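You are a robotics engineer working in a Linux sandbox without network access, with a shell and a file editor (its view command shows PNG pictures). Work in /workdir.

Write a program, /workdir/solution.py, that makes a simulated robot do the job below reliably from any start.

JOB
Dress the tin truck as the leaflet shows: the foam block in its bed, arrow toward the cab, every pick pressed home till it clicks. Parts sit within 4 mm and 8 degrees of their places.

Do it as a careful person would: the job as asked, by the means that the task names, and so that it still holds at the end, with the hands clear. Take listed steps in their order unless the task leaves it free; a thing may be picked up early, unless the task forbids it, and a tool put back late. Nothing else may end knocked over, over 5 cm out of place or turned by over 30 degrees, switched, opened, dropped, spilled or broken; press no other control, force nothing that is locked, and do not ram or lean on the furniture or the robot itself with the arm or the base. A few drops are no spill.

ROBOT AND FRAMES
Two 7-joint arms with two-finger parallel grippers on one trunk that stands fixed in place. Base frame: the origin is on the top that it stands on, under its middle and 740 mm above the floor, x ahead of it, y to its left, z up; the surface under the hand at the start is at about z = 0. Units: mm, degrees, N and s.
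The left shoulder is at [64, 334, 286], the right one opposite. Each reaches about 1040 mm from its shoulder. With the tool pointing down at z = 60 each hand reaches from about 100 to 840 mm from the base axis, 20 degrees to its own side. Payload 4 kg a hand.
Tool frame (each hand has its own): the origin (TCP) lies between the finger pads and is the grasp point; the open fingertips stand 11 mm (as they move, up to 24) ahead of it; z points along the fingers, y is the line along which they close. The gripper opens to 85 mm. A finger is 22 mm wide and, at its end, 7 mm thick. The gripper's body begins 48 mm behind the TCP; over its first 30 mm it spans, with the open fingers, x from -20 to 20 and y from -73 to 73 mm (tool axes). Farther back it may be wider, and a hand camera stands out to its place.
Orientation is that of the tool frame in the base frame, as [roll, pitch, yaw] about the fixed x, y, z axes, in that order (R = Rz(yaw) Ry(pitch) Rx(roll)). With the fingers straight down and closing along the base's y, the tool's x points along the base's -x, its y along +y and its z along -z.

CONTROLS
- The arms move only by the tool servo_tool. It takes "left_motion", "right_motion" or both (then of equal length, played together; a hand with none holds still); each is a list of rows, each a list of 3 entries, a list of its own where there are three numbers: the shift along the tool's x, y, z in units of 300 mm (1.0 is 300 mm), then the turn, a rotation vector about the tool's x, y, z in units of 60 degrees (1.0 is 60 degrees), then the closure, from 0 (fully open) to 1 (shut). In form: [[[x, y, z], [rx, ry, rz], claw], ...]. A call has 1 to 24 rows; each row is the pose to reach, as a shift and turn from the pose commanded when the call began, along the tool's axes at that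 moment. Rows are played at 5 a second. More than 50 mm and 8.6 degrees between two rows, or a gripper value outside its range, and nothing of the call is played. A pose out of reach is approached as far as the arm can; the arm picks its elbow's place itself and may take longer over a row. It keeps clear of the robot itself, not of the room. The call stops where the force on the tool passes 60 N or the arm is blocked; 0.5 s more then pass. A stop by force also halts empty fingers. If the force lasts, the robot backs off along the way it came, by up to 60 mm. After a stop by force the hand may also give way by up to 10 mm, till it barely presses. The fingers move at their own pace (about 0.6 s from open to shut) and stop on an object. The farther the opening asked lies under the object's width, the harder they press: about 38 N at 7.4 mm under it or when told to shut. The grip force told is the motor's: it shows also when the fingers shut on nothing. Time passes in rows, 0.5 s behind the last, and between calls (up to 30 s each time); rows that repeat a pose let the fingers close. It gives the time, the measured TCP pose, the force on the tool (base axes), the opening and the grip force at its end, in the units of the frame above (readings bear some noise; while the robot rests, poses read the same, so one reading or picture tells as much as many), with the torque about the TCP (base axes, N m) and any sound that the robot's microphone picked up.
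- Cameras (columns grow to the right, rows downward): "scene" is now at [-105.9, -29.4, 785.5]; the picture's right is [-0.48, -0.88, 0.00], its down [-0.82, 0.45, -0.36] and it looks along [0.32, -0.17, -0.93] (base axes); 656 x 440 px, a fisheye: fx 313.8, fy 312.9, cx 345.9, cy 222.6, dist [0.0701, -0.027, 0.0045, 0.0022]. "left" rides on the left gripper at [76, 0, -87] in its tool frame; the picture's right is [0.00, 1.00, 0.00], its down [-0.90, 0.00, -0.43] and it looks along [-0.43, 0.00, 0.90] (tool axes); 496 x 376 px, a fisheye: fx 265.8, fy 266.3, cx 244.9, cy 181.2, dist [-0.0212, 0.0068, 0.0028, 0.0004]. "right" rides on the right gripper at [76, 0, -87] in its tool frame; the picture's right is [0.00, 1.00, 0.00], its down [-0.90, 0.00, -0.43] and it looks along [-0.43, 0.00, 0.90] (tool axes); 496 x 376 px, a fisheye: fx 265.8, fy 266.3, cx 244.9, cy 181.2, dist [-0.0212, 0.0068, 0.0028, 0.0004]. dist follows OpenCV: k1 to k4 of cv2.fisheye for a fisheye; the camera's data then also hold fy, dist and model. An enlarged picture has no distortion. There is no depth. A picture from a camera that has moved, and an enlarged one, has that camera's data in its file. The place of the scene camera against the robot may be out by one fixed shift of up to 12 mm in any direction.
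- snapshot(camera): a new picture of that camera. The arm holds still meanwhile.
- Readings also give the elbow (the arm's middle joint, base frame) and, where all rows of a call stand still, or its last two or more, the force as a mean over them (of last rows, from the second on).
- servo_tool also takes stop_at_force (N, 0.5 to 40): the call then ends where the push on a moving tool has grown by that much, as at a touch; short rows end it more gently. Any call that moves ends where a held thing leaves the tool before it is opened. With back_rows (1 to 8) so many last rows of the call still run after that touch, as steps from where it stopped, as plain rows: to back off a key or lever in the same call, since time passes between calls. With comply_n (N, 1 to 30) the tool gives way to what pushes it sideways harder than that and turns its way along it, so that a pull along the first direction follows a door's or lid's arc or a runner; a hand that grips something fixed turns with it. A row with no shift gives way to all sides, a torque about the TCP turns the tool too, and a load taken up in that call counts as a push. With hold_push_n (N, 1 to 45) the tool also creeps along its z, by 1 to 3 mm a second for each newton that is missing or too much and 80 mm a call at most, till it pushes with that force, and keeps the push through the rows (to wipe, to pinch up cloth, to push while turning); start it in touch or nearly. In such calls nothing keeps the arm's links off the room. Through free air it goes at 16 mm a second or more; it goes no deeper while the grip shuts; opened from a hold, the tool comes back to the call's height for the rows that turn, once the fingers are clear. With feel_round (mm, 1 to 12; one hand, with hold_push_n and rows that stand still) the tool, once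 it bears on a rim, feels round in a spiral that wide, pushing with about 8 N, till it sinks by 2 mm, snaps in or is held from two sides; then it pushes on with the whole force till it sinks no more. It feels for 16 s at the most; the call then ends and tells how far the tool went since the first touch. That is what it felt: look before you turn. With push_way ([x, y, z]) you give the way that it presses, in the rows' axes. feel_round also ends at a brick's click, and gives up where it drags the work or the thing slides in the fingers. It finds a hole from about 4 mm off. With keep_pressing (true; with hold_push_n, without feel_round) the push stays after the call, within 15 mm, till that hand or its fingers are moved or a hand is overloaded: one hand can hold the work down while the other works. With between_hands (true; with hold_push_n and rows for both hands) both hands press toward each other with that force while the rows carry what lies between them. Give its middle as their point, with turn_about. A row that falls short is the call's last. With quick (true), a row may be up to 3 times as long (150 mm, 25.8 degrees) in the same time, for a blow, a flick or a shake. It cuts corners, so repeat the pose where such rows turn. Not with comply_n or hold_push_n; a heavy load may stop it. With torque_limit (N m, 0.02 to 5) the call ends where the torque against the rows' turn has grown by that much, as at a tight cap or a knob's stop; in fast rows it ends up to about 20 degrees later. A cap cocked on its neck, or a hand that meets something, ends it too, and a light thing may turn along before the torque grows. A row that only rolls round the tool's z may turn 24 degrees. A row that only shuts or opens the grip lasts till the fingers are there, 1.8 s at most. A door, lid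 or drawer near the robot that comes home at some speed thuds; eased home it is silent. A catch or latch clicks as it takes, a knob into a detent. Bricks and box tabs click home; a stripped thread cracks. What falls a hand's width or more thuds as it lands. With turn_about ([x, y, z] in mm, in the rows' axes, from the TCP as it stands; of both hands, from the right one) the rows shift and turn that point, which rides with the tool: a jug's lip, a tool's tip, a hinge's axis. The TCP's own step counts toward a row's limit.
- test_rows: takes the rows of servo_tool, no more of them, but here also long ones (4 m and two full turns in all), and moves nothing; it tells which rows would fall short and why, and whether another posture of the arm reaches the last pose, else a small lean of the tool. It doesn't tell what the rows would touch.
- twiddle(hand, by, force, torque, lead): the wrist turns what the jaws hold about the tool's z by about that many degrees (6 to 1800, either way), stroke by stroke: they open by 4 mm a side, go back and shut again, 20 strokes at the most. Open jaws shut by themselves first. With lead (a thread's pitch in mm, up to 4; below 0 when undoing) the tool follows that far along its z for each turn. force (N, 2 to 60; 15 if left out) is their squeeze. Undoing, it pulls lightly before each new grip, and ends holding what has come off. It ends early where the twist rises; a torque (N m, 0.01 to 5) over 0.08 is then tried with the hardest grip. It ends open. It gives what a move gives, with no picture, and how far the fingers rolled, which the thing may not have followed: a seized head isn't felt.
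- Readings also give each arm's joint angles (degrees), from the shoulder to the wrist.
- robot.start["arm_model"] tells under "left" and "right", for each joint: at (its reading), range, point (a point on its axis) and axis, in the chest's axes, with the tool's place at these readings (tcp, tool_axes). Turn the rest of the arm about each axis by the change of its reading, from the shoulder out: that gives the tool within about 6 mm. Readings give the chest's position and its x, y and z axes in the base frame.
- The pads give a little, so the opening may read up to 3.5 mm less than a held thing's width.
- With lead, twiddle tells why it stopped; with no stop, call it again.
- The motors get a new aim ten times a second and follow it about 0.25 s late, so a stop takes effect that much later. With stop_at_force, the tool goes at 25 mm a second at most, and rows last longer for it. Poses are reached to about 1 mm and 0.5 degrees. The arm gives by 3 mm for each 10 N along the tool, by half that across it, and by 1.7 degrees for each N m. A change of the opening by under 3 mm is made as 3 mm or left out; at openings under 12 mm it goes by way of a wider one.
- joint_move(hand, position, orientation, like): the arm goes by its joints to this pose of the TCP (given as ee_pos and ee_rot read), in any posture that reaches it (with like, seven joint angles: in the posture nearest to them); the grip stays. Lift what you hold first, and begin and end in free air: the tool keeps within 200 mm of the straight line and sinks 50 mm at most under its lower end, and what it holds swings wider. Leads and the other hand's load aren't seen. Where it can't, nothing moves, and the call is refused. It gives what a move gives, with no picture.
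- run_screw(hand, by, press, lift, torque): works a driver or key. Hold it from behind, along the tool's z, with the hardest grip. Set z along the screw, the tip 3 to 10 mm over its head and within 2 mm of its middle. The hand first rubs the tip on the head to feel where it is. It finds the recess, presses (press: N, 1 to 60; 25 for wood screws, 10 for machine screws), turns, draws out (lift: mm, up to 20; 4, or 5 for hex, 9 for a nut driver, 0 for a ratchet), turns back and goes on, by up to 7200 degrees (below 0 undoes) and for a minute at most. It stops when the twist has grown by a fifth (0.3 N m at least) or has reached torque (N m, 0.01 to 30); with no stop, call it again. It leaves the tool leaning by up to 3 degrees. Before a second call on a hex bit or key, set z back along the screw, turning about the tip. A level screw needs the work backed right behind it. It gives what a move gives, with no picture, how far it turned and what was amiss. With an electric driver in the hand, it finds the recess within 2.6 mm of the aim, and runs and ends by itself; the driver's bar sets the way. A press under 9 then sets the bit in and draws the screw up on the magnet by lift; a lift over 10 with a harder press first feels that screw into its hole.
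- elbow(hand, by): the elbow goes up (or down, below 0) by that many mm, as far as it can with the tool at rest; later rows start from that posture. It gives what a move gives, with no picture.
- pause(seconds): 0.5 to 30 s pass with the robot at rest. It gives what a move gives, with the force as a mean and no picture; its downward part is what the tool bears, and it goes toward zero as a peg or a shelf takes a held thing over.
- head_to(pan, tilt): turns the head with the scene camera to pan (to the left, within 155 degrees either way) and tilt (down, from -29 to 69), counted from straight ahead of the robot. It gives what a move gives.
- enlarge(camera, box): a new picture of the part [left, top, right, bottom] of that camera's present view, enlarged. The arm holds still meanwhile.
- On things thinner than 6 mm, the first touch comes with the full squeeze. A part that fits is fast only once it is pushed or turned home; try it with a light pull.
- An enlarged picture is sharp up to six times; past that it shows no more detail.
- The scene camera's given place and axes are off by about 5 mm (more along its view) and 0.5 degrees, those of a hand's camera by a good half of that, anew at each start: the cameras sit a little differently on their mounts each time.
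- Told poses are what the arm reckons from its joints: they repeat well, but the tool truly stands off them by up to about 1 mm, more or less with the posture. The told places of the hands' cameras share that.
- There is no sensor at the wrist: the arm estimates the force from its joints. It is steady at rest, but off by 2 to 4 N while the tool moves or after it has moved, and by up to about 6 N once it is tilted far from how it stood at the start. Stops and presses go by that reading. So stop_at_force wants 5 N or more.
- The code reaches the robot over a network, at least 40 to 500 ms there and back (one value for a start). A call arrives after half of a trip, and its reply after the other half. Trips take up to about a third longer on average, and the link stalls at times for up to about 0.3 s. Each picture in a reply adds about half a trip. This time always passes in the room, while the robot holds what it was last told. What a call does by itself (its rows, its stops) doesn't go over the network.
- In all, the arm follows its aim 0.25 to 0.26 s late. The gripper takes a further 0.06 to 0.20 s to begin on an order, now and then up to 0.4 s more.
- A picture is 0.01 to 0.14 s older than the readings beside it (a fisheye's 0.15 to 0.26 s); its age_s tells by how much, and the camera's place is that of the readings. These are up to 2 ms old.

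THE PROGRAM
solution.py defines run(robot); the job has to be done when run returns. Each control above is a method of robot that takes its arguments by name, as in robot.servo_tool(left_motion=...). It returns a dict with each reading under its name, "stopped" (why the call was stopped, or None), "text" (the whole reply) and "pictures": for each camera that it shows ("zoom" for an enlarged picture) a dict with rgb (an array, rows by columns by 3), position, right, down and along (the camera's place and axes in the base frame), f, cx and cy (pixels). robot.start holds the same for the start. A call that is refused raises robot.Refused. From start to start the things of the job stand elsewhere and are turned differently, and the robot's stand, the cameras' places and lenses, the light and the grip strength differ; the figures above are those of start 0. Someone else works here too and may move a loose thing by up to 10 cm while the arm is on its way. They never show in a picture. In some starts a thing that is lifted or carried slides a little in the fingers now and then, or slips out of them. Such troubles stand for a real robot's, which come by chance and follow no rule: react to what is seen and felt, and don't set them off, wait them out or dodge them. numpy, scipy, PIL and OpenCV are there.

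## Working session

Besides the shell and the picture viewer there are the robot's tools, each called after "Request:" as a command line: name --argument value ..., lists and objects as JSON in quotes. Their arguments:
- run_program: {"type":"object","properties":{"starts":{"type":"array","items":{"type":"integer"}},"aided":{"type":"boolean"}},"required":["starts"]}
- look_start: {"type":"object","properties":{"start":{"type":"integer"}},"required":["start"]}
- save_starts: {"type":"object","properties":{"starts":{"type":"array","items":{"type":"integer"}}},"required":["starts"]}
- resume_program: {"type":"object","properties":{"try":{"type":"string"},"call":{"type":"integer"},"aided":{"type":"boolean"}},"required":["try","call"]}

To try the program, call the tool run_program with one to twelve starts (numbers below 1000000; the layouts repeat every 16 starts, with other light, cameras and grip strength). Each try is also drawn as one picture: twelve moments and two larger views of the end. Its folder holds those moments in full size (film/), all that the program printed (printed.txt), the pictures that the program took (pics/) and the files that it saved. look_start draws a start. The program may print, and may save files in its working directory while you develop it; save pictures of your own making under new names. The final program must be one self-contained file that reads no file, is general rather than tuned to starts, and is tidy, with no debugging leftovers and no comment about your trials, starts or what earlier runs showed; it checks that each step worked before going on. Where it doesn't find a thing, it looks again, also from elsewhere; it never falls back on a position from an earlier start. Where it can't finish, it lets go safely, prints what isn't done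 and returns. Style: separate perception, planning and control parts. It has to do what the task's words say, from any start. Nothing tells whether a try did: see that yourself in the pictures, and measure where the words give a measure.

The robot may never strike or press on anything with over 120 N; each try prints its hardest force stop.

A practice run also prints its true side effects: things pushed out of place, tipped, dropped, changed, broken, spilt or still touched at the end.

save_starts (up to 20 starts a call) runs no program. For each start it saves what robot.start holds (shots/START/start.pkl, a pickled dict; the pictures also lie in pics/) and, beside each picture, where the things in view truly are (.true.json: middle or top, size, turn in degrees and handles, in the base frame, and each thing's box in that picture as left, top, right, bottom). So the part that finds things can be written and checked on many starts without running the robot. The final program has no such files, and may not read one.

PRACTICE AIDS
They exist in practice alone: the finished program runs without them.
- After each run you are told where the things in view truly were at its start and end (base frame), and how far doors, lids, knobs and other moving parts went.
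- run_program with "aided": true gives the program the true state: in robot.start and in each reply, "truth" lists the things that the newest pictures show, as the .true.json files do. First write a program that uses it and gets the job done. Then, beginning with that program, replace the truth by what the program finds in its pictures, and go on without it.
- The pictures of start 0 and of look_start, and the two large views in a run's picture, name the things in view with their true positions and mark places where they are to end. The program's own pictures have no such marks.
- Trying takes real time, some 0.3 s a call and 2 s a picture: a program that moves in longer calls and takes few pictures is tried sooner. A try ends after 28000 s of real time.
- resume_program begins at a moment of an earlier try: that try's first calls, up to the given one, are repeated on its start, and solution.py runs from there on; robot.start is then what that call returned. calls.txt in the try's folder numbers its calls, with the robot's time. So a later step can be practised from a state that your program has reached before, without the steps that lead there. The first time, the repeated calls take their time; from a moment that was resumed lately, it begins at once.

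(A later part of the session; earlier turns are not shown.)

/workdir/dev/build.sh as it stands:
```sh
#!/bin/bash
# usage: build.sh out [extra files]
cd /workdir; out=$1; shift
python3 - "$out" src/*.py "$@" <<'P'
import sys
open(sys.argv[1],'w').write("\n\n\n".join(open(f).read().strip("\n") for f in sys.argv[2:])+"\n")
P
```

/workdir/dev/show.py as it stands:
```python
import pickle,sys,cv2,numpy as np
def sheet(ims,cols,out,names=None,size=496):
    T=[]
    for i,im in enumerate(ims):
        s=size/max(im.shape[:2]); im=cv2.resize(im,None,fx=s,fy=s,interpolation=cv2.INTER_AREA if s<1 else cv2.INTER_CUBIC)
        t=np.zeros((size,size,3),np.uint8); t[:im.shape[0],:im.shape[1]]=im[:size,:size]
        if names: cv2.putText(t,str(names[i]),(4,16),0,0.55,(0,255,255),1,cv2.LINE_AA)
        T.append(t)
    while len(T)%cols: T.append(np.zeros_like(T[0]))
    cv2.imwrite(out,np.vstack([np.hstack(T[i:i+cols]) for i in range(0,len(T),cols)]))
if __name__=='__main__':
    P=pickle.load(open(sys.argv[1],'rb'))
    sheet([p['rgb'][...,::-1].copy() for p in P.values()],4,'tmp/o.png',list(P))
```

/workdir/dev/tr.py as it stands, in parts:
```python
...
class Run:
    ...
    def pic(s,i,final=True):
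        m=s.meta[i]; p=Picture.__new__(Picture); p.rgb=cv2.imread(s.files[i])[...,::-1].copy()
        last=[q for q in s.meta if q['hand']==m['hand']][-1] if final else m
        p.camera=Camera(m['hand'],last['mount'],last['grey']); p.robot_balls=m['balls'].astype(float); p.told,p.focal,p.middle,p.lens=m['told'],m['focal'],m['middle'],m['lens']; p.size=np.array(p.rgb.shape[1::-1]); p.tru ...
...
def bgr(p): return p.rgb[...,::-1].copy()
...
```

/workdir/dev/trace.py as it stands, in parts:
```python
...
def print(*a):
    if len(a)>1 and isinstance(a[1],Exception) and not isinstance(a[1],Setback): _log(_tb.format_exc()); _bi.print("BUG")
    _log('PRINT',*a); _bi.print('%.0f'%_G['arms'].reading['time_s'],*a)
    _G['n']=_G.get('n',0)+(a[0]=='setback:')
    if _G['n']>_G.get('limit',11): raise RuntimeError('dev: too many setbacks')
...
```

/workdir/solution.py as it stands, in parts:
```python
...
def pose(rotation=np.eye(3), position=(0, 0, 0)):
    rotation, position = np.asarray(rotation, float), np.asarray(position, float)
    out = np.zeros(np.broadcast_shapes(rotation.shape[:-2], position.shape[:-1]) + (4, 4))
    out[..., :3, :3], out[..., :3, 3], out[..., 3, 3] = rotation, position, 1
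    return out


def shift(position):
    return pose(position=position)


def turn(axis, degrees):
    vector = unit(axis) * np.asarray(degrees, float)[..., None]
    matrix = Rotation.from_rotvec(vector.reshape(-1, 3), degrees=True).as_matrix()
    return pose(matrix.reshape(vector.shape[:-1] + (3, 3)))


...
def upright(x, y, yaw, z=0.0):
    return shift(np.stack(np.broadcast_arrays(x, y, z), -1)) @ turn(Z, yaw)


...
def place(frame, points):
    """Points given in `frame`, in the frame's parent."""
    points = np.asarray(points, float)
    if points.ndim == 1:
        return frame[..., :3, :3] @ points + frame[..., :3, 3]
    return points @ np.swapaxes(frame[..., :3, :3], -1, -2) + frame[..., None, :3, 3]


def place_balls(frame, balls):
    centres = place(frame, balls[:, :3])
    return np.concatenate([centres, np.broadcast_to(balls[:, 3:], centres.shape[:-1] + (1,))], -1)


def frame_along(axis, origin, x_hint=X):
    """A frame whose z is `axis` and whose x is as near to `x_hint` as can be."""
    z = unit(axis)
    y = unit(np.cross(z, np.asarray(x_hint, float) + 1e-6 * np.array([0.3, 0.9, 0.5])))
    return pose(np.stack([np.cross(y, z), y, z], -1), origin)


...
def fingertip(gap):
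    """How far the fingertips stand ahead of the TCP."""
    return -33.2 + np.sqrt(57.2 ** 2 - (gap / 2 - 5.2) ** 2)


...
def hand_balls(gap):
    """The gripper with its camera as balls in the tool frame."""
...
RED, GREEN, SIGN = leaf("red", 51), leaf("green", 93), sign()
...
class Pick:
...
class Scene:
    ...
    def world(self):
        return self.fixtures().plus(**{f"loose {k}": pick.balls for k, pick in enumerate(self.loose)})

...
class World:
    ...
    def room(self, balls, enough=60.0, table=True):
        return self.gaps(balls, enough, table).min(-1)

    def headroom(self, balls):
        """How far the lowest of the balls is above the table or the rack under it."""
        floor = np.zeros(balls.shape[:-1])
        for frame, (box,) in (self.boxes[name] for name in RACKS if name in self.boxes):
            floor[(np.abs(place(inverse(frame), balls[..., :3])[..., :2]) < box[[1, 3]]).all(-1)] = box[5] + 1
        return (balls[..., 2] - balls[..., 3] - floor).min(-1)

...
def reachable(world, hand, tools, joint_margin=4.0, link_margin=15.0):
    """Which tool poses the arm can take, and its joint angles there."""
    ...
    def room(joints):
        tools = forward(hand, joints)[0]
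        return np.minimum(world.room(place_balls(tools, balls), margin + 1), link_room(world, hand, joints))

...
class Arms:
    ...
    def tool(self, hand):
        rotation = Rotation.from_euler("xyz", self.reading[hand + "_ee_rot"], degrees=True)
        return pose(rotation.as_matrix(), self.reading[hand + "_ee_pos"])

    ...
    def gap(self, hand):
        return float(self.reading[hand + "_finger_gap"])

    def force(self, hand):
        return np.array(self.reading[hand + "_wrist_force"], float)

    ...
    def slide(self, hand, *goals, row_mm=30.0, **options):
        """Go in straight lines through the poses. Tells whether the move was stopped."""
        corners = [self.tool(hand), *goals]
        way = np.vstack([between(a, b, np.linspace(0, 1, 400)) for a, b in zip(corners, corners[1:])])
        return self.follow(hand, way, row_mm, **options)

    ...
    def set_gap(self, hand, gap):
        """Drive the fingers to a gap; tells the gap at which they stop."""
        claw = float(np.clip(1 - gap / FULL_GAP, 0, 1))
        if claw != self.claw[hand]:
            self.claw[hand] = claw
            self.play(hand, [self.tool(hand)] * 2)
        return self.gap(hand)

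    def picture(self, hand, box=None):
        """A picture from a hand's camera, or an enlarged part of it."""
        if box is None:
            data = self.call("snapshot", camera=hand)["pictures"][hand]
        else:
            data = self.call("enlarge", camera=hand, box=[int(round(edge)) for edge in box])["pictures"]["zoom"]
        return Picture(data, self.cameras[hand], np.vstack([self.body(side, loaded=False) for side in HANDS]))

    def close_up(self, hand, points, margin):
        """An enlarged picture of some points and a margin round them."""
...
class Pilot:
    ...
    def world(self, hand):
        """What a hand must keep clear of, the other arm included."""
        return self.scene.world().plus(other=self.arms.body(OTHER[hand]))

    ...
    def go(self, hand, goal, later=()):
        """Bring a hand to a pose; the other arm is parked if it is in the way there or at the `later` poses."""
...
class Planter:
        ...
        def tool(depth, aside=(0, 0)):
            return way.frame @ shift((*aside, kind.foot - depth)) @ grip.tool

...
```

```bash
cd /workdir; cat runs/029_start73/log.txt | cut -c1-160 | head -20; export OMP_NUM_THREADS=1; cat > tmp/a.py <<'EOF'
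from tr import *
R=Run(73,'029')
sheet([bgr(R.pic(i)) for i in range(4)],4,'tmp/a.png',size=(320,320))
for i in range(4): print([(t['centre'],t['yaw'],t['size']) for t in R.pic(i).truth if 'green' in t['name']])
EOF
PYTHONPATH=$PYTHONPATH:dev python tmp/a.py
```

```text
   0.0 #0 p-1 park right
   3.7 #2 p-1   . l [543.   16.2 352.6] F [-0.1  0.4  0. ] gap 54.5 0.1  
  22.9 #8 p-1   . l [ 178.4 -137.2   23.8] F [1.  0.3 1. ] gap 54.5 0.1  
  24.7 #10 p0   . l [ 178.4 -137.2   24.1] F [1.1 0.3 1.1] gap 24.4 0.0  
  24.7 #10 p0 PRINT 124 gap 24.4 [1.1 0.3 1.1]
  26.7 #12 p1   . l [ 178.4 -137.2   24.1] F [1.  0.3 1.1] gap 54.5 0.0  
  33.2 #15 p1   . l [ 165.9 -132.7   24.1] F [ 0.8  1.4 -0.1] gap 54.5 0.0  
  35.1 #17 p2   . l [ 165.9 -132.7   24.2] F [0.8 1.4 0. ] gap 24.4 0.0  
  35.1 #17 p2 PRINT 110 gap 24.4 [0.8 1.4 0. ]
  36.9 #19 p3   . l [ 165.9 -132.7   24.2] F [ 0.8  1.4 -0.1] gap 54.5 0.1  
  38.3 #20 p3 park right
  38.3 #20 p3 Traceback (most recent call last):
  File "solution.py", line 3054, in run
    try: _script(job)
         ~~~~~~~^^^^^
  File "solution.py", line 3071, in _script
    P.go(h,shift(60*Z)@T); A.slide(h,T,row_mm=4,stop_at_force=8); A.close_up(h,c,60)
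    ~~~~^^^^^^^^^^^^^^^^^
  File "solution.py", line 2022, in go
    self.arms.travel(self.world(hand), hand, goal)Traceback (most recent call last):
  File "/workdir/tmp/a.py", line 3, in <module>
    sheet([bgr(R.pic(i)) for i in range(4)],4,'tmp/a.png',size=(320,320))
    ~~~~~^^^^^^^^^^^^^^^^^^^^^^^^^^^^^^^^^^^^^^^^^^^^^^^^^^^^^^^^^^^^^^^^
  File "/workdir/dev/show.py", line 5, in sheet
    s=size/max(im.shape[:2]); im=cv2.resize(im,None,fx=s,fy=s,interpolation=cv2.INTER_AREA if s<1 else cv2.INTER_CUBIC)
      ~~~~^~~~~~~~~~~~~~~~~~
TypeError: unsupported operand type(s) for /: 'tuple' and 'int'
```

View /workdir/tmp/a.png

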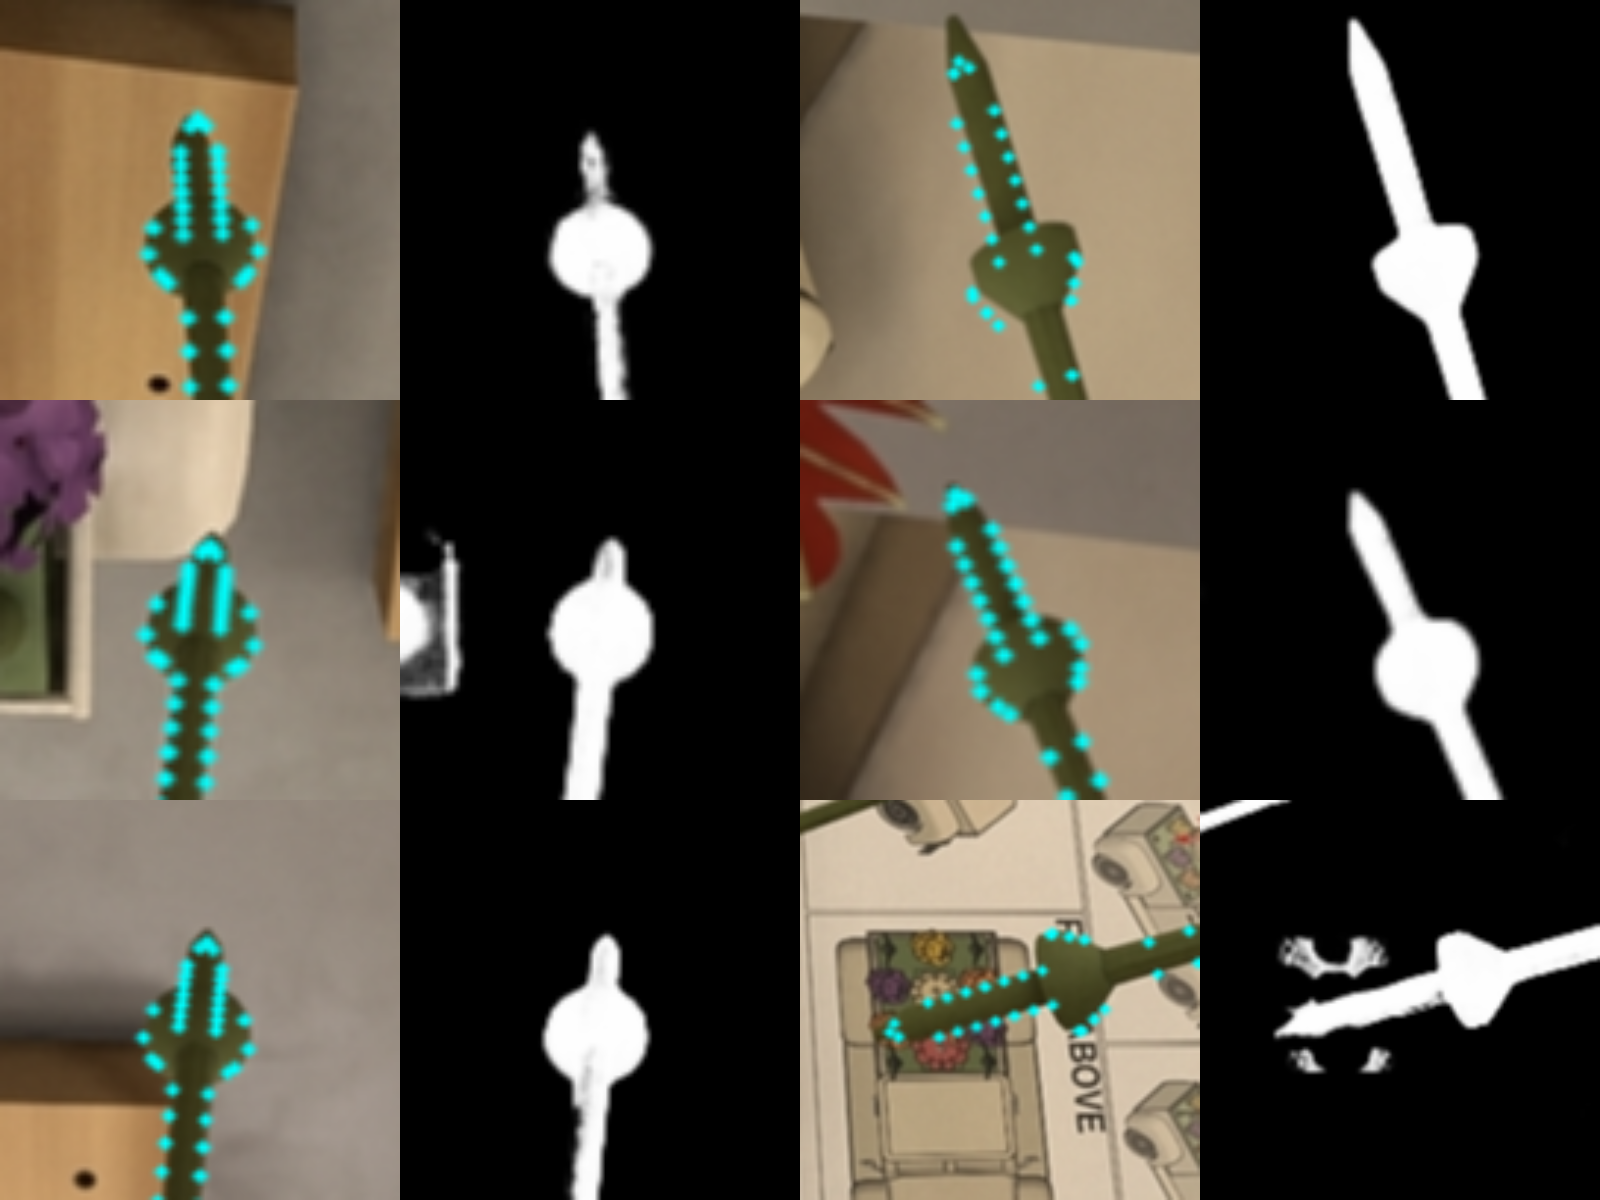

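```bash
cd /workdir; cat > dev/x8.py <<'EOF'
def _script(job):
    sc,A,P=job.scene,job.arms,job.pilot
    sc.table=np.array([-87,635,-902,400.]); sc.frames['truck']=upright(345,-143,90); h='right'
    for kind,mid,yaw,base,tests in ((RED,(476,-746),173,51,((30,0),(15,0),(45,0),(30,1))),(GREEN,(252,-163),-125,93,((35,2),))):
      ax=turn(Z,yaw)[:3,0]
      F=frame_along(ax,np.array([*mid,6.]),np.cross(Z,ax))@shift(-(kind.top-kind.foot)/2*Z)
      pick=Pick(kind,F)
      for z,lift in tests:
        c=place(pick.frame,(base+z)*Z)
        opts=[]
        for s in (1,-1):
          for lean in (0,15,30) if lift==2 else (0,):
            R=pose(np.column_stack([s*ax,np.cross(-Z,s*ax),-Z]),(c[0],c[1],0))@turn(Y,-s*lean)@shift(-fingertip(28)*Z)
            T=shift((0.6-sc.world().headroom(place_balls(R,hand_balls(28))))*Z)@R
            ok=reachable(sc.world(),h,np.array([T]))[0][0]; room=sc.world().room(place_balls(T,hand_balls(54)),30,False)
            opts.append((ok*100+room-0.1*lean,lean,s,T))
        print([(round(float(o[0])),o[1],o[2]) for o in opts]); T=max(opts,key=lambda o:o[0])[3]
        A.set_gap(h,54)
        P.go(h,T@shift(-60*Z)); A.slide(h,T,row_mm=4,stop_at_force=8); A.close_up(h,c,60)
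        g=A.set_gap(h,20); print(z,'gap',g,A.force(h)); A.close_up(h,c,60)
        if lift:
            if lift==2: T=shift(100*ax+2*Z)@T; A.slide(h,T,row_mm=5,stop_at_force=15)
            A.slide(h,shift(120*Z)@T,row_mm=8); print('lifted',A.gap(h)); A.picture(h)
            print([(t['centre'],t['tilt']) for t in _G['truth'] if kind.name in t['name']])
            A.slide(h,shift(1*Z)@T,row_mm=8,stop_at_force=6)
        A.set_gap(h,54); A.slide(h,T@shift(-60*Z))
EOF
dev/build.sh solution.py dev/trace.py dev/x8.py
```

```text
(no output)
```

Request:
run_program --starts '[73]' --aided true

```text
start 73: the program ran to its end; ended at 57 s after 33 calls; force stops 0; side effects: none; picture: runs/030_start73/film.png
truly, at the start (base frame, mm): bare tin truck middle [345.0, -143.0, 124.0], turned 90.0 degrees; floral foam block middle [536.0, -540.0, 56.0], turned 160.0 degrees; orange blossom pick middle [585.0, -76.0, 23.0], turned 169.0 degrees; orange blossom pick middle [578.0, 129.0, 23.0], turned -118.0 degrees; purple blossom pick middle [244.0, -589.0, 23.0], turned -96.0 degrees; purple blossom pick middle [435.0, 203.0, 23.0], turned 116.0 degrees; yellow blossom pick middle [530.0, -398.0, 23.0], turned 107.0 degrees; short red leaf pick middle [476.0, -746.0, 6.0], turned -97.0 degrees; short red leaf pick middle [585.0, 27.0, 6.0], turned -159.0 degrees; tall green leaf pick middle [252.0, -163.0, 6.0], turned -35.0 degrees; tall green leaf pick middle [366.0, -373.0, 89.0], turned 16.0 degrees; pink pumpkin pick middle [295.0, -690.0, 27.0], turned 137.0 degrees; cream pumpkin pick middle [597.0, -167.0, 26.0], turned -51.0 degrees; black sign pick middle [313.0, -504.0, 69.0], turned 92.0 degrees; truck leaflet middle [74.0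, -643.0, 133.0], turned 92.0 degrees; long pick rack middle [510.0, -100.0, 17.0], turned 90.0 degrees
truly, at the end (base frame, mm): bare tin truck middle [345.0, -143.0, 124.0], turned 90.0 degrees; floral foam block middle [536.0, -540.0, 56.0], turned 160.0 degrees; orange blossom pick middle [585.0, -76.0, 23.0], turned 169.0 degrees; orange blossom pick middle [578.0, 129.0, 23.0], turned -118.0 degrees; purple blossom pick middle [244.0, -589.0, 23.0], turned -96.0 degrees; purple blossom pick middle [435.0, 203.0, 23.0], turned 116.0 degrees; yellow blossom pick middle [530.0, -398.0, 23.0], turned 107.0 degrees; short red leaf pick middle [480.0, -746.0, 6.0], turned -97.0 degrees; short red leaf pick middle [585.0, 27.0, 6.0], turned -159.0 degrees; tall green leaf pick middle [252.0, -163.0, 6.0], turned -35.0 degrees; tall green leaf pick middle [366.0, -373.0, 89.0], turned 16.0 degrees; pink pumpkin pick middle [295.0, -690.0, 27.0], turned 137.0 degrees; cream pumpkin pick middle [597.0, -167.0, 26.0], turned -51.0 degrees; black sign pick middle [313.0, -504.0, 69.0], turned 92.0 degrees; square pick rack middle [350.0, -503.0, 17.0], turned 92.0 degrees; truck leaflet middle [74.0, -643.0, 133.0], turned 92.0 degrees
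0 [(130, 0, 1), (130, 0, -1)]
10 30 gap 20.4 [ 0.3 -0.6  4.5]
13 [(130, 0, 1), (130, 0, -1)]
20 15 gap 20.9 [-0.2 -0.8  5. ]
24 [(130, 0, 1), (130, 0, -1)]
31 45 gap 20.9 [0.1 0.1 5.6]
34 [(130, 0, 1), (130, 0, -1)]
42 30 gap 20.0 [ 0.7 -1.5  6.4]
46 lifted 20.4
46 [([480.0, -746.0, 6.0], 92), ([585.0, 27.0, 6.0], 92)]
55 [(-22, 0, 1), (-13, 15, 1), (-24, 30, 1), (-22, 0, -1), (-13, 15, -1), (-5, 30, -1)]
.travel(self.world(hand), hand, goal)
    ~~~~~~~~~~~~~~~~^^^^^^^^^^^^^^^^^^^^^^^^^^^^^^
  File "solution.py", line 1944, in travel
    *corners, last = plan_route(world, hand, self.joints(hand), posture(hand, goal), self.balls(hand))
                     ~~~~~~~~~~^^^^^^^^^^^^^^^^^^^^^^^^^^^^^^^^^^^^^^^^^^^^^^^^^^^^^^^^^^^^^^^^^^^^^^^
  File "solution.py", line 1352, in plan_route
    raise NoWay(f"no room for the {hand} arm at its goal")
<run_path>.NoWay: no room for the right arm at its goal

home 0 t 57 cpu 1 mem 106 pics 9
```

```bash
cd /workdir; grep " \. " runs/030_start73/log.txt | cut -c1-160 | head -20; export OMP_NUM_THREADS=1; cat > tmp/a.py <<'EOF'
from tr import *
R=Run(73,'030')
sheet([bgr(R.pic(i)) for i in range(8)],4,'tmp/a.png',size=320)
for i in range(9): print([(t['centre'],t['yaw'],t['size']) for t in R.pic(i).truth if 'red' in t['name']][:1])
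EOF
PYTHONPATH=$PYTHONPATH:dev python tmp/a.py
```

```text
   1.2 #1 p-1   . r [ 232.8 -634.8  370.3] F [0. 0. 0.] gap 54.5 0.0  
   8.0 #3 p-1   . r [ 439.6 -741.4   24.7] F [ 0. -1.  1.] gap 54.5 0.1  
   9.8 #5 p0   . r [ 440.5 -742.8   28.3] F [ 0.3 -0.6  4.5] gap 20.4 0.1  
  12.1 #7 p1   . r [ 440.3 -742.6   28.5] F [-0.5  0.2  0. ] gap 54.5 0.0  
  18.3 #10 p1   . r [ 454.3 -743.1   24.2] F [-1.1 -0.8  1.6] gap 54.5 0.0  
  20.2 #12 p2   . r [ 455.5 -744.3   27.6] F [-0.2 -0.8  5. ] gap 20.9 0.5  
  22.5 #14 p3   . r [ 455.4 -744.2   27.8] F [ 0.  -0.9  0.9] gap 54.5 0.0  
  29.1 #17 p3   . r [ 424.8 -739.7   23.4] F [ 0.5 -0.1  1.2] gap 54.5 0.0  
  31.0 #19 p4   . r [ 425.5 -740.7   27.9] F [0.1 0.1 5.6] gap 20.9 1.1  
  33.1 #21 p5   . r [ 425.4 -740.8   28.2] F [ 0.  -0.5  0.2] gap 54.5 0.1  
  39.6 #24 p5   . r [ 439.3 -741.2   23.7] F [ 0.7 -1.1  1.5] gap 54.5 0.1  
  41.7 #26 p6   . r [ 439.9 -742.4   28.4] F [ 0.7 -1.5  6.4] gap 20.0 0.1  
  51.9 #30 p8   . r [ 439.2 -740.8   28.4] F [-0.4 -1.   1.5] gap 20.4 0.0 stopped in row 16 (right hand): FORCE 
  53.4 #31 p8   . r [ 439.2 -740.8   28.4] F [-0.3 -0.9  1.1] gap 54.5 0.1  
[([476.0, -746.0, 6.0], -97.0, [43.0, 14.0, 144.0])]
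[([476.0, -748.0, 7.0], -98.0, [43.0, 14.0, 144.0])]
[([477.0, -748.0, 6.0], -98.0, [43.0, 14.0, 144.0])]
[([478.0, -748.0, 6.0], -98.0, [43.0, 14.0, 144.0])]
[([478.0, -748.0, 6.0], -98.0, [43.0, 14.0, 144.0])]
[([479.0, -748.0, 8.0], -97.0, [43.0, 14.0, 144.0])]
[([479.0, -748.0, 6.0], -97.0, [43.0, 14.0, 144.0])]
[([480.0, -747.0, 7.0], -97.0, [43.0, 14.0, 144.0])]
[([480.0, -746.0, 6.0], -97.0, [43.0, 14.0, 144.0])]
```

View /workdir/tmp/a.png

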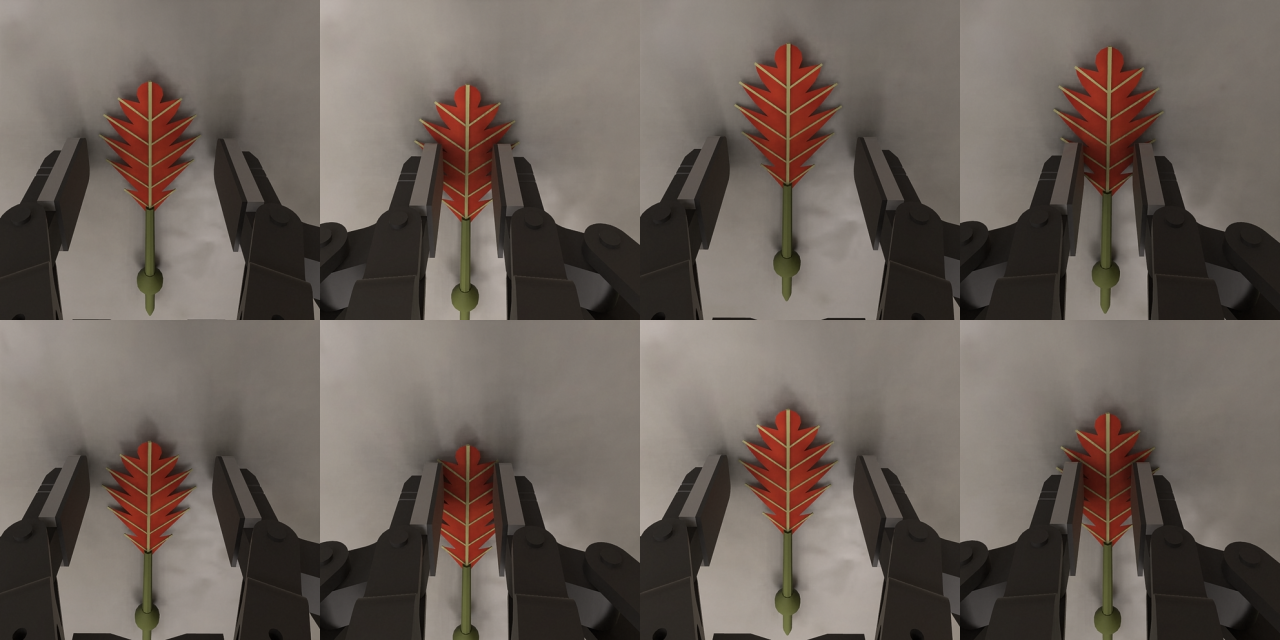

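```bash
cd /workdir; cat > dev/x8.py <<'EOF'
def _script(job):
    sc,A,P=job.scene,job.arms,job.pilot
    sc.table=np.array([-87,635,-902,400.]); sc.frames['truck']=upright(345,-143,90); h='right'
    mid=np.array([476,-746,6.]); ax=turn(Z,173)[:3,0]; kind=RED; base=51
    for gap,lean,F,way in ((0,0,5,(40,0)),(0,0,8,(-30,25)),(14,0,6,(40,0)),(0,30,6,(40,0)),(14,0,6,(-40,-25)),(0,-30,6,(40,0))):
        c=mid+(base+32-(kind.top-kind.foot)/2)*ax
        R=pose(np.column_stack([ax,np.cross(-Z,ax),-Z]),(c[0],c[1],0))@turn(Y,lean)@shift(-fingertip(gap)*Z)
        B=place_balls(R,hand_balls(gap)); low=B[np.abs(B[:,2]-B[:,3]-(B[:,2]-B[:,3]).min())<0.2]; 
        T=shift(np.append(c[:2]-low[:,:2].mean(0),8-(B[:,2]-B[:,3]).min()))@R
        A.set_gap(h,gap); P.go(h,shift(50*Z)@T); A.slide(h,shift(8*Z)@T); f0=A.force(h)
        A.slide(h,shift(-4*Z)@T,row_mm=1,stop_at_force=F); print('pressed',(A.tool(h)-T)[2,3].round(1),A.force(h)-f0)
        step=way[0]*ax+way[1]*np.cross(Z,ax)
        A.slide(h,shift(step)@A.tool(h),row_mm=4); print('dragged',(A.tool(h)-T)[:3,3],A.force(h)-f0)
        A.slide(h,shift(50*Z)@A.tool(h)); A.picture(h)
        t=min((t for t in _G['truth'] if kind.name in t['name']),key=lambda t:np.linalg.norm(t['centre']-mid))
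        print(gap,lean,'step',step,'moved',t['centre']-mid,t['yaw']); mid=np.array(t['centre'],float); ax=turn(Z,t['yaw']-90)[:3,0]
EOF
dev/build.sh solution.py dev/trace.py dev/x8.py
```

```text
(no output)
```

Request:
run_program --starts '[73]' --aided true

```text
start 73: the program ran to its end; ended at 80 s after 44 calls; force stops 0; side effects: none; picture: runs/031_start73/film.png
truly, at the start (base frame, mm): bare tin truck middle [345.0, -143.0, 124.0], turned 90.0 degrees; floral foam block middle [536.0, -540.0, 56.0], turned 160.0 degrees; orange blossom pick middle [585.0, -76.0, 23.0], turned 169.0 degrees; orange blossom pick middle [578.0, 129.0, 23.0], turned -118.0 degrees; purple blossom pick middle [244.0, -589.0, 23.0], turned -96.0 degrees; purple blossom pick middle [435.0, 203.0, 23.0], turned 116.0 degrees; yellow blossom pick middle [530.0, -398.0, 23.0], turned 107.0 degrees; short red leaf pick middle [476.0, -746.0, 6.0], turned -97.0 degrees; short red leaf pick middle [585.0, 27.0, 6.0], turned -159.0 degrees; tall green leaf pick middle [252.0, -163.0, 6.0], turned -35.0 degrees; tall green leaf pick middle [366.0, -373.0, 89.0], turned 16.0 degrees; pink pumpkin pick middle [295.0, -690.0, 27.0], turned 137.0 degrees; cream pumpkin pick middle [597.0, -167.0, 26.0], turned -51.0 degrees; black sign pick middle [313.0, -504.0, 69.0], turned 92.0 degrees; truck leaflet middle [74.0, -643.0, 133.0], turned 92.0 degrees; long pick rack middle [510.0, -100.0, 17.0], turned 90.0 degrees
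truly, at the end (base frame, mm): bare tin truck middle [345.0, -143.0, 124.0], turned 90.0 degrees; floral foam block middle [536.0, -540.0, 56.0], turned 160.0 degrees; orange blossom pick middle [585.0, -76.0, 23.0], turned 169.0 degrees; orange blossom pick middle [578.0, 129.0, 23.0], turned -118.0 degrees; purple blossom pick middle [244.0, -589.0, 23.0], turned -96.0 degrees; purple blossom pick middle [435.0, 203.0, 23.0], turned 116.0 degrees; yellow blossom pick middle [530.0, -398.0, 23.0], turned 107.0 degrees; short red leaf pick middle [449.0, -741.0, 6.0], turned -99.0 degrees; short red leaf pick middle [585.0, 27.0, 6.0], turned -159.0 degrees; tall green leaf pick middle [252.0, -163.0, 6.0], turned -35.0 degrees; tall green leaf pick middle [366.0, -373.0, 89.0], turned 16.0 degrees; pink pumpkin pick middle [295.0, -690.0, 27.0], turned 137.0 degrees; cream pumpkin pick middle [597.0, -167.0, 26.0], turned -51.0 degrees; black sign pick middle [313.0, -504.0, 69.0], turned 92.0 degrees; square pick rack middle [350.0, -503.0, 17.0], turned 92.0 degrees; truck leaflet middle [74.0, -643.0, 133.0], turned 92.0 degrees
9 pressed -0.3 [-1.3 -0.1  1.5]
12 dragged [-40.1   4.6  -0.8] [ 0.5 -1.1  0.5]
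13 0 0 step [-39.7   4.9   0. ] moved [ 0. -1.  0.] -97.0
19 pressed -0.6 [-1.2  2.1  5.2]
22 dragged [ 26.3 -28.9  -1.3] [-1.5  2.3  3.3]
24 0 0 step [ 26.7 -28.5   0. ] moved [ 20. -22.   0.] -97.0
31 pressed -2.6 [ 0.9 -0.1  0.7]
34 dragged [-40.2   5.1  -4.3] [ 2.9  0.5 -0.9]
35 14 0 step [-39.7   4.9   0. ] moved [-10.   1.   0.] -97.0
46 pressed -0.6 [-1.2 -1.5  2. ]
49 dragged [-40.    4.8  -0.6] [ 1.6 -0.5  1. ]
50 0 30 step [-39.7   4.9   0. ] moved [-37.   5.   0.] -98.0
60 pressed -2.7 [0.6 0.6 3.3]
63 dragged [43.1 18.9 -2. ] [-1.6 -1.6  3.6]
64 14 0 step [43.1 19.2 -0. ] moved [38. 16.  0.] -99.0
76 pressed -0.7 [0.3 0.8 5. ]
78 dragged [-38.    5.5  -0.7] [ 3.6 -1.3  4. ]
80 0 -30 step [-39.5   6.3   0. ] moved [-38.   6.   0.] -99.0
home 0 t 80 cpu 1 mem 105 pics 6
```

```bash
cd /workdir; cat src/52_views.py | sed -n 1,111p; cat tmp/pl.py | cut -c1-200
```

```text
# =============================================================================
# Planning: where to look from
# =============================================================================

SURVEY = [("left", 500, -80), ("left", 500, 160), ("left", 210, 150), ("right", 160, -760), ("right", 160, -540),
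          ("right", 470, -760), ("right", 470, -540), ("right", 500, -310), ("right", 240, -310), ("right", 150, -90)]
SURVEY_HEIGHT, SURVEY_BOX = 510.0, (130, 0, 360, 230)


def directions_round(leans, step=30):
    """Unit vectors that lean from the vertical by these angles, to all sides."""
    return np.vstack([(turn(Z, np.arange(0, 360, step if lean else 360.0)) @ turn(Y, lean))[:, :3, 2]
                      for lean in leans])


def eyes_round(spot, leans, distances, step=30):
    return np.vstack([spot + distance * directions_round(leans, step) for distance in distances])


def looking_poses(spot, eyes):
    """For each eye, the tool poses at all rolls whose camera sees `spot` in the free part of its picture."""
    frames = frame_along(spot - eyes, eyes)[:, None] @ turn(Z, ROLLS)
    return frames @ inverse(CAMERA_MOUNT @ turn(X, FREE_VIEW_TILT))


def best_pose(world, hand, start, tools, costs, balls, margin=25.0, spot=None):
    """The cheapest of the tool poses that is free and within reach, with its cost; else (None, inf).

    With a `spot`, the arm must also leave its own camera's view of that spot free.
    """
    tools, costs = tools.reshape(-1, 4, 4), np.broadcast_to(costs, tools.shape[:-2]).ravel()
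    joints = posture(hand, tools)
    costs = costs + 0.8 * effort(start, joints) + posture_cost(joints)
    order = np.argsort(costs)
    order = order[np.isfinite(costs[order]) & (joint_room(joints[order]) > 8)]
    for part in np.array_split(order, len(order) // 60 + 1):
        part = part[reachable(world, hand, tools[part], 8.0, 25.0)[0]]
        part = part[world.room(place_balls(tools[part], balls)) > margin]
        if spot is not None and len(part):
            sights = sight_balls((tools[part] @ CAMERA_MOUNT)[:, :3, 3], spot)
            part = part[ball_room(sights, arm_balls(hand, joints[part])[1]) > 0]
        if len(part):
            return tools[part[0]], costs[part[0]]
    return None, np.inf


def staleness(hand, tools, used):
    """The cost of going again where a hand has been in earlier tries, which are (hand, tool pose) pairs."""
    nearness = [apart(tools, tool) for side, tool in used if side == hand]
    return 3 * sum((distance < 70) & (angle < 30) for distance, angle in nearness)


def sight_balls(eyes, spot):
    """The cone of view from each eye to a spot, as balls."""
    balls = chain(eyes, np.broadcast_to(spot, eyes.shape), 0, 10)
    balls[..., 3] = np.linspace(0, 90, 10)
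    return balls


def hidden_share(world, eyes, points):
    """For each eye, the share of the points that something hides."""
    offsets = points - eyes[:, None]
    return (world.depth(eyes[:, None], unit(offsets)) < np.linalg.norm(offsets, axis=-1) - 3).mean(1)


def sameness(spot, eyes, earlier, enough):
    """For each eye, from 0 to 1, how much its line of sight repeats one of the earlier eyes'."""
    angles = [angle_between(eyes - spot, eye - spot) for eye in earlier] + [np.full(len(eyes), 90.0)]
    return np.clip(1 - np.min(np.minimum(angles, 180 - np.array(angles)), 0) / enough, 0, 1)


def pick_view_costs(world, pick, eyes, earlier):
    """How badly each eye would show a pick that was seen from the `earlier` ones."""
    kind, sights = pick.kind, unit(pick.middle - eyes)
    stem = place(pick.frame, kind.outline.centre[kind.outline.part == "stem"][::2])
    head = pick.balls[kind.balls[:, 3] > 10]
    costs = (9 * hidden_share(world.plus(head=head) if len(head) else world, eyes, stem)
             + 3 * hidden_share(world, eyes, place(pick.frame, np.outer([kind.head, kind.top], Z)))
             + 9 * sameness(pick.middle, eyes, earlier, 55) + 4 * (sights @ pick.frame[:3, 2]) ** 2
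             + 0.008 * np.linalg.norm(pick.middle - eyes, axis=1))
    if kind.flat:
        costs += 8 * np.maximum(0, 0.6 - np.abs(sights @ pick.frame[:3, 1]))
    return costs


def backdrop_costs(world, table, kind, eyes, stems):
    """For each eye, how badly the stem would stand out from what lies behind it."""
    rays = unit(stems - eyes[:, None])
    alike = World({name: item for name, item in world.boxes.items() if name in (RACKS if kind is SIGN else ["foam"])},
                  {name: item for name, item in world.balls.items() if name.startswith(("home", "loose"))})
    ends = stems + rays * (stems[..., 2:] / np.maximum(-rays[..., 2:], 1e-3))
    off_table = ~over_table(table, ends[..., 0], ends[..., 1], 10)
    return (8 * (alike.depth(stems, rays) < np.inf) + {SIGN: 5, CREAM: 2}.get(kind, 0) * off_table).mean(1)


def showing_poses(world, table, kind, grip, frame):
    """Tool poses near an insertion that show the hand's camera both the hole and the stem, with their costs."""
    steps = np.arange(-135, 136, 22.5)
    shifts = grid(steps, steps, kind.foot + np.array([45, 70, 100, 130]))
    frames = shift(shifts) @ frame
    tools = frames @ grip.tool
    cameras, hole = tools @ CAMERA_MOUNT, frame[:3, 3]
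    eyes, local = cameras[:, :3, 3], place(inverse(cameras), hole)
    ring = hole + 7 * directions_round([90], 60) + Z
    in_hand = World(balls={"hand": np.vstack([hand_balls(grip.width), place_balls(inverse(grip.tool), kind.balls)])})
    rays = unit(place(inverse(tools), ring) - CAMERA_MOUNT[:3, 3])
    blocked = (in_hand.depth(CAMERA_MOUNT[:3, 3], rays) < np.inf).mean(1) + hidden_share(world, eyes, ring)
    outside = (np.abs(local[:, :2]) > local[:, 2:] * (0.9, 0.68)).any(1)
    stems = place(frames, np.outer([-kind.foot, -kind.foot / 2, 0], Z))
    return tools, (8 * np.minimum(3 * blocked + outside, 1) + 0.06 * angle_between(eyes - hole, Z)
                   + 0.008 * np.linalg.norm(shifts, axis=1) + backdrop_costs(world, table, kind, eyes, stems))
import sys,time,os; sys.path[:0]=['/workdir/dev','/workdir/tmp']
from tr import *
ALL=pickle.load(open('/workdir/tmp/exact.pkl','rb'))
def lean(g): 
    z=-g.tool[:3,2]; a=angle_between(z,Z); return round(a*(1 if g.tool[2,0]<0 else -1))
def scene(n):
    A=ALL[n]; s=Scene(); s.table=A['table']; s.frames=dict(A['frames']); s.frames['foam']=s.frames['truck']@shift(BED_FLOOR); s.loaded=True
    s.loose=[Pick(SEARCH_ORDER[k],F) for k,F in A['picks']]; return s
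def upto(n,i):
    s=scene(n)
    for j in range(i): s.loose.remove([p for p in s.loose if p.kind is LEAFLET[j][0]][0]); s.home[j]=LEAFLET[j][0]
    return s,[p for p in s.loose if p.kind is LEAFLET[i][0]][0]
if __name__=='__main__':
  for n in map(int,sys.argv[1:]):
    out=[]; t0=time.time()
    for i,(kind,hole) in enumerate(LEAFLET):
        s,p=upto(n,i); w=s.lacking(p).world()
        opts=takings(w,p)
        R=Relay(w,kind,s.hole(i),PARKING)
        try:
            o,rest=R.best(opts)
            if o is None: raise Setback()
            cost=o.cost+sum(g.cost for g in rest)
            if cost>12.5 or len(rest)>1 or len(opts)<3 or o.cost>5: out.append('%d%s:%s %s%d%s c%.0f/%.0f n%d'%(i,kind.name[:3],o.hand[0].upper(),o.grip.part[0],lean(o.grip),''.join('>%s%d'%(g.part[0]
        except Setback as e: out.append('%d%s:FAIL(%d opts, last %d/%d)'%(i,kind.name[:3],len(opts),len(R.last['left']),len(R.last['right'])))
    print(n,' | '.join(out),round(time.time()-t0),flush=True)
```

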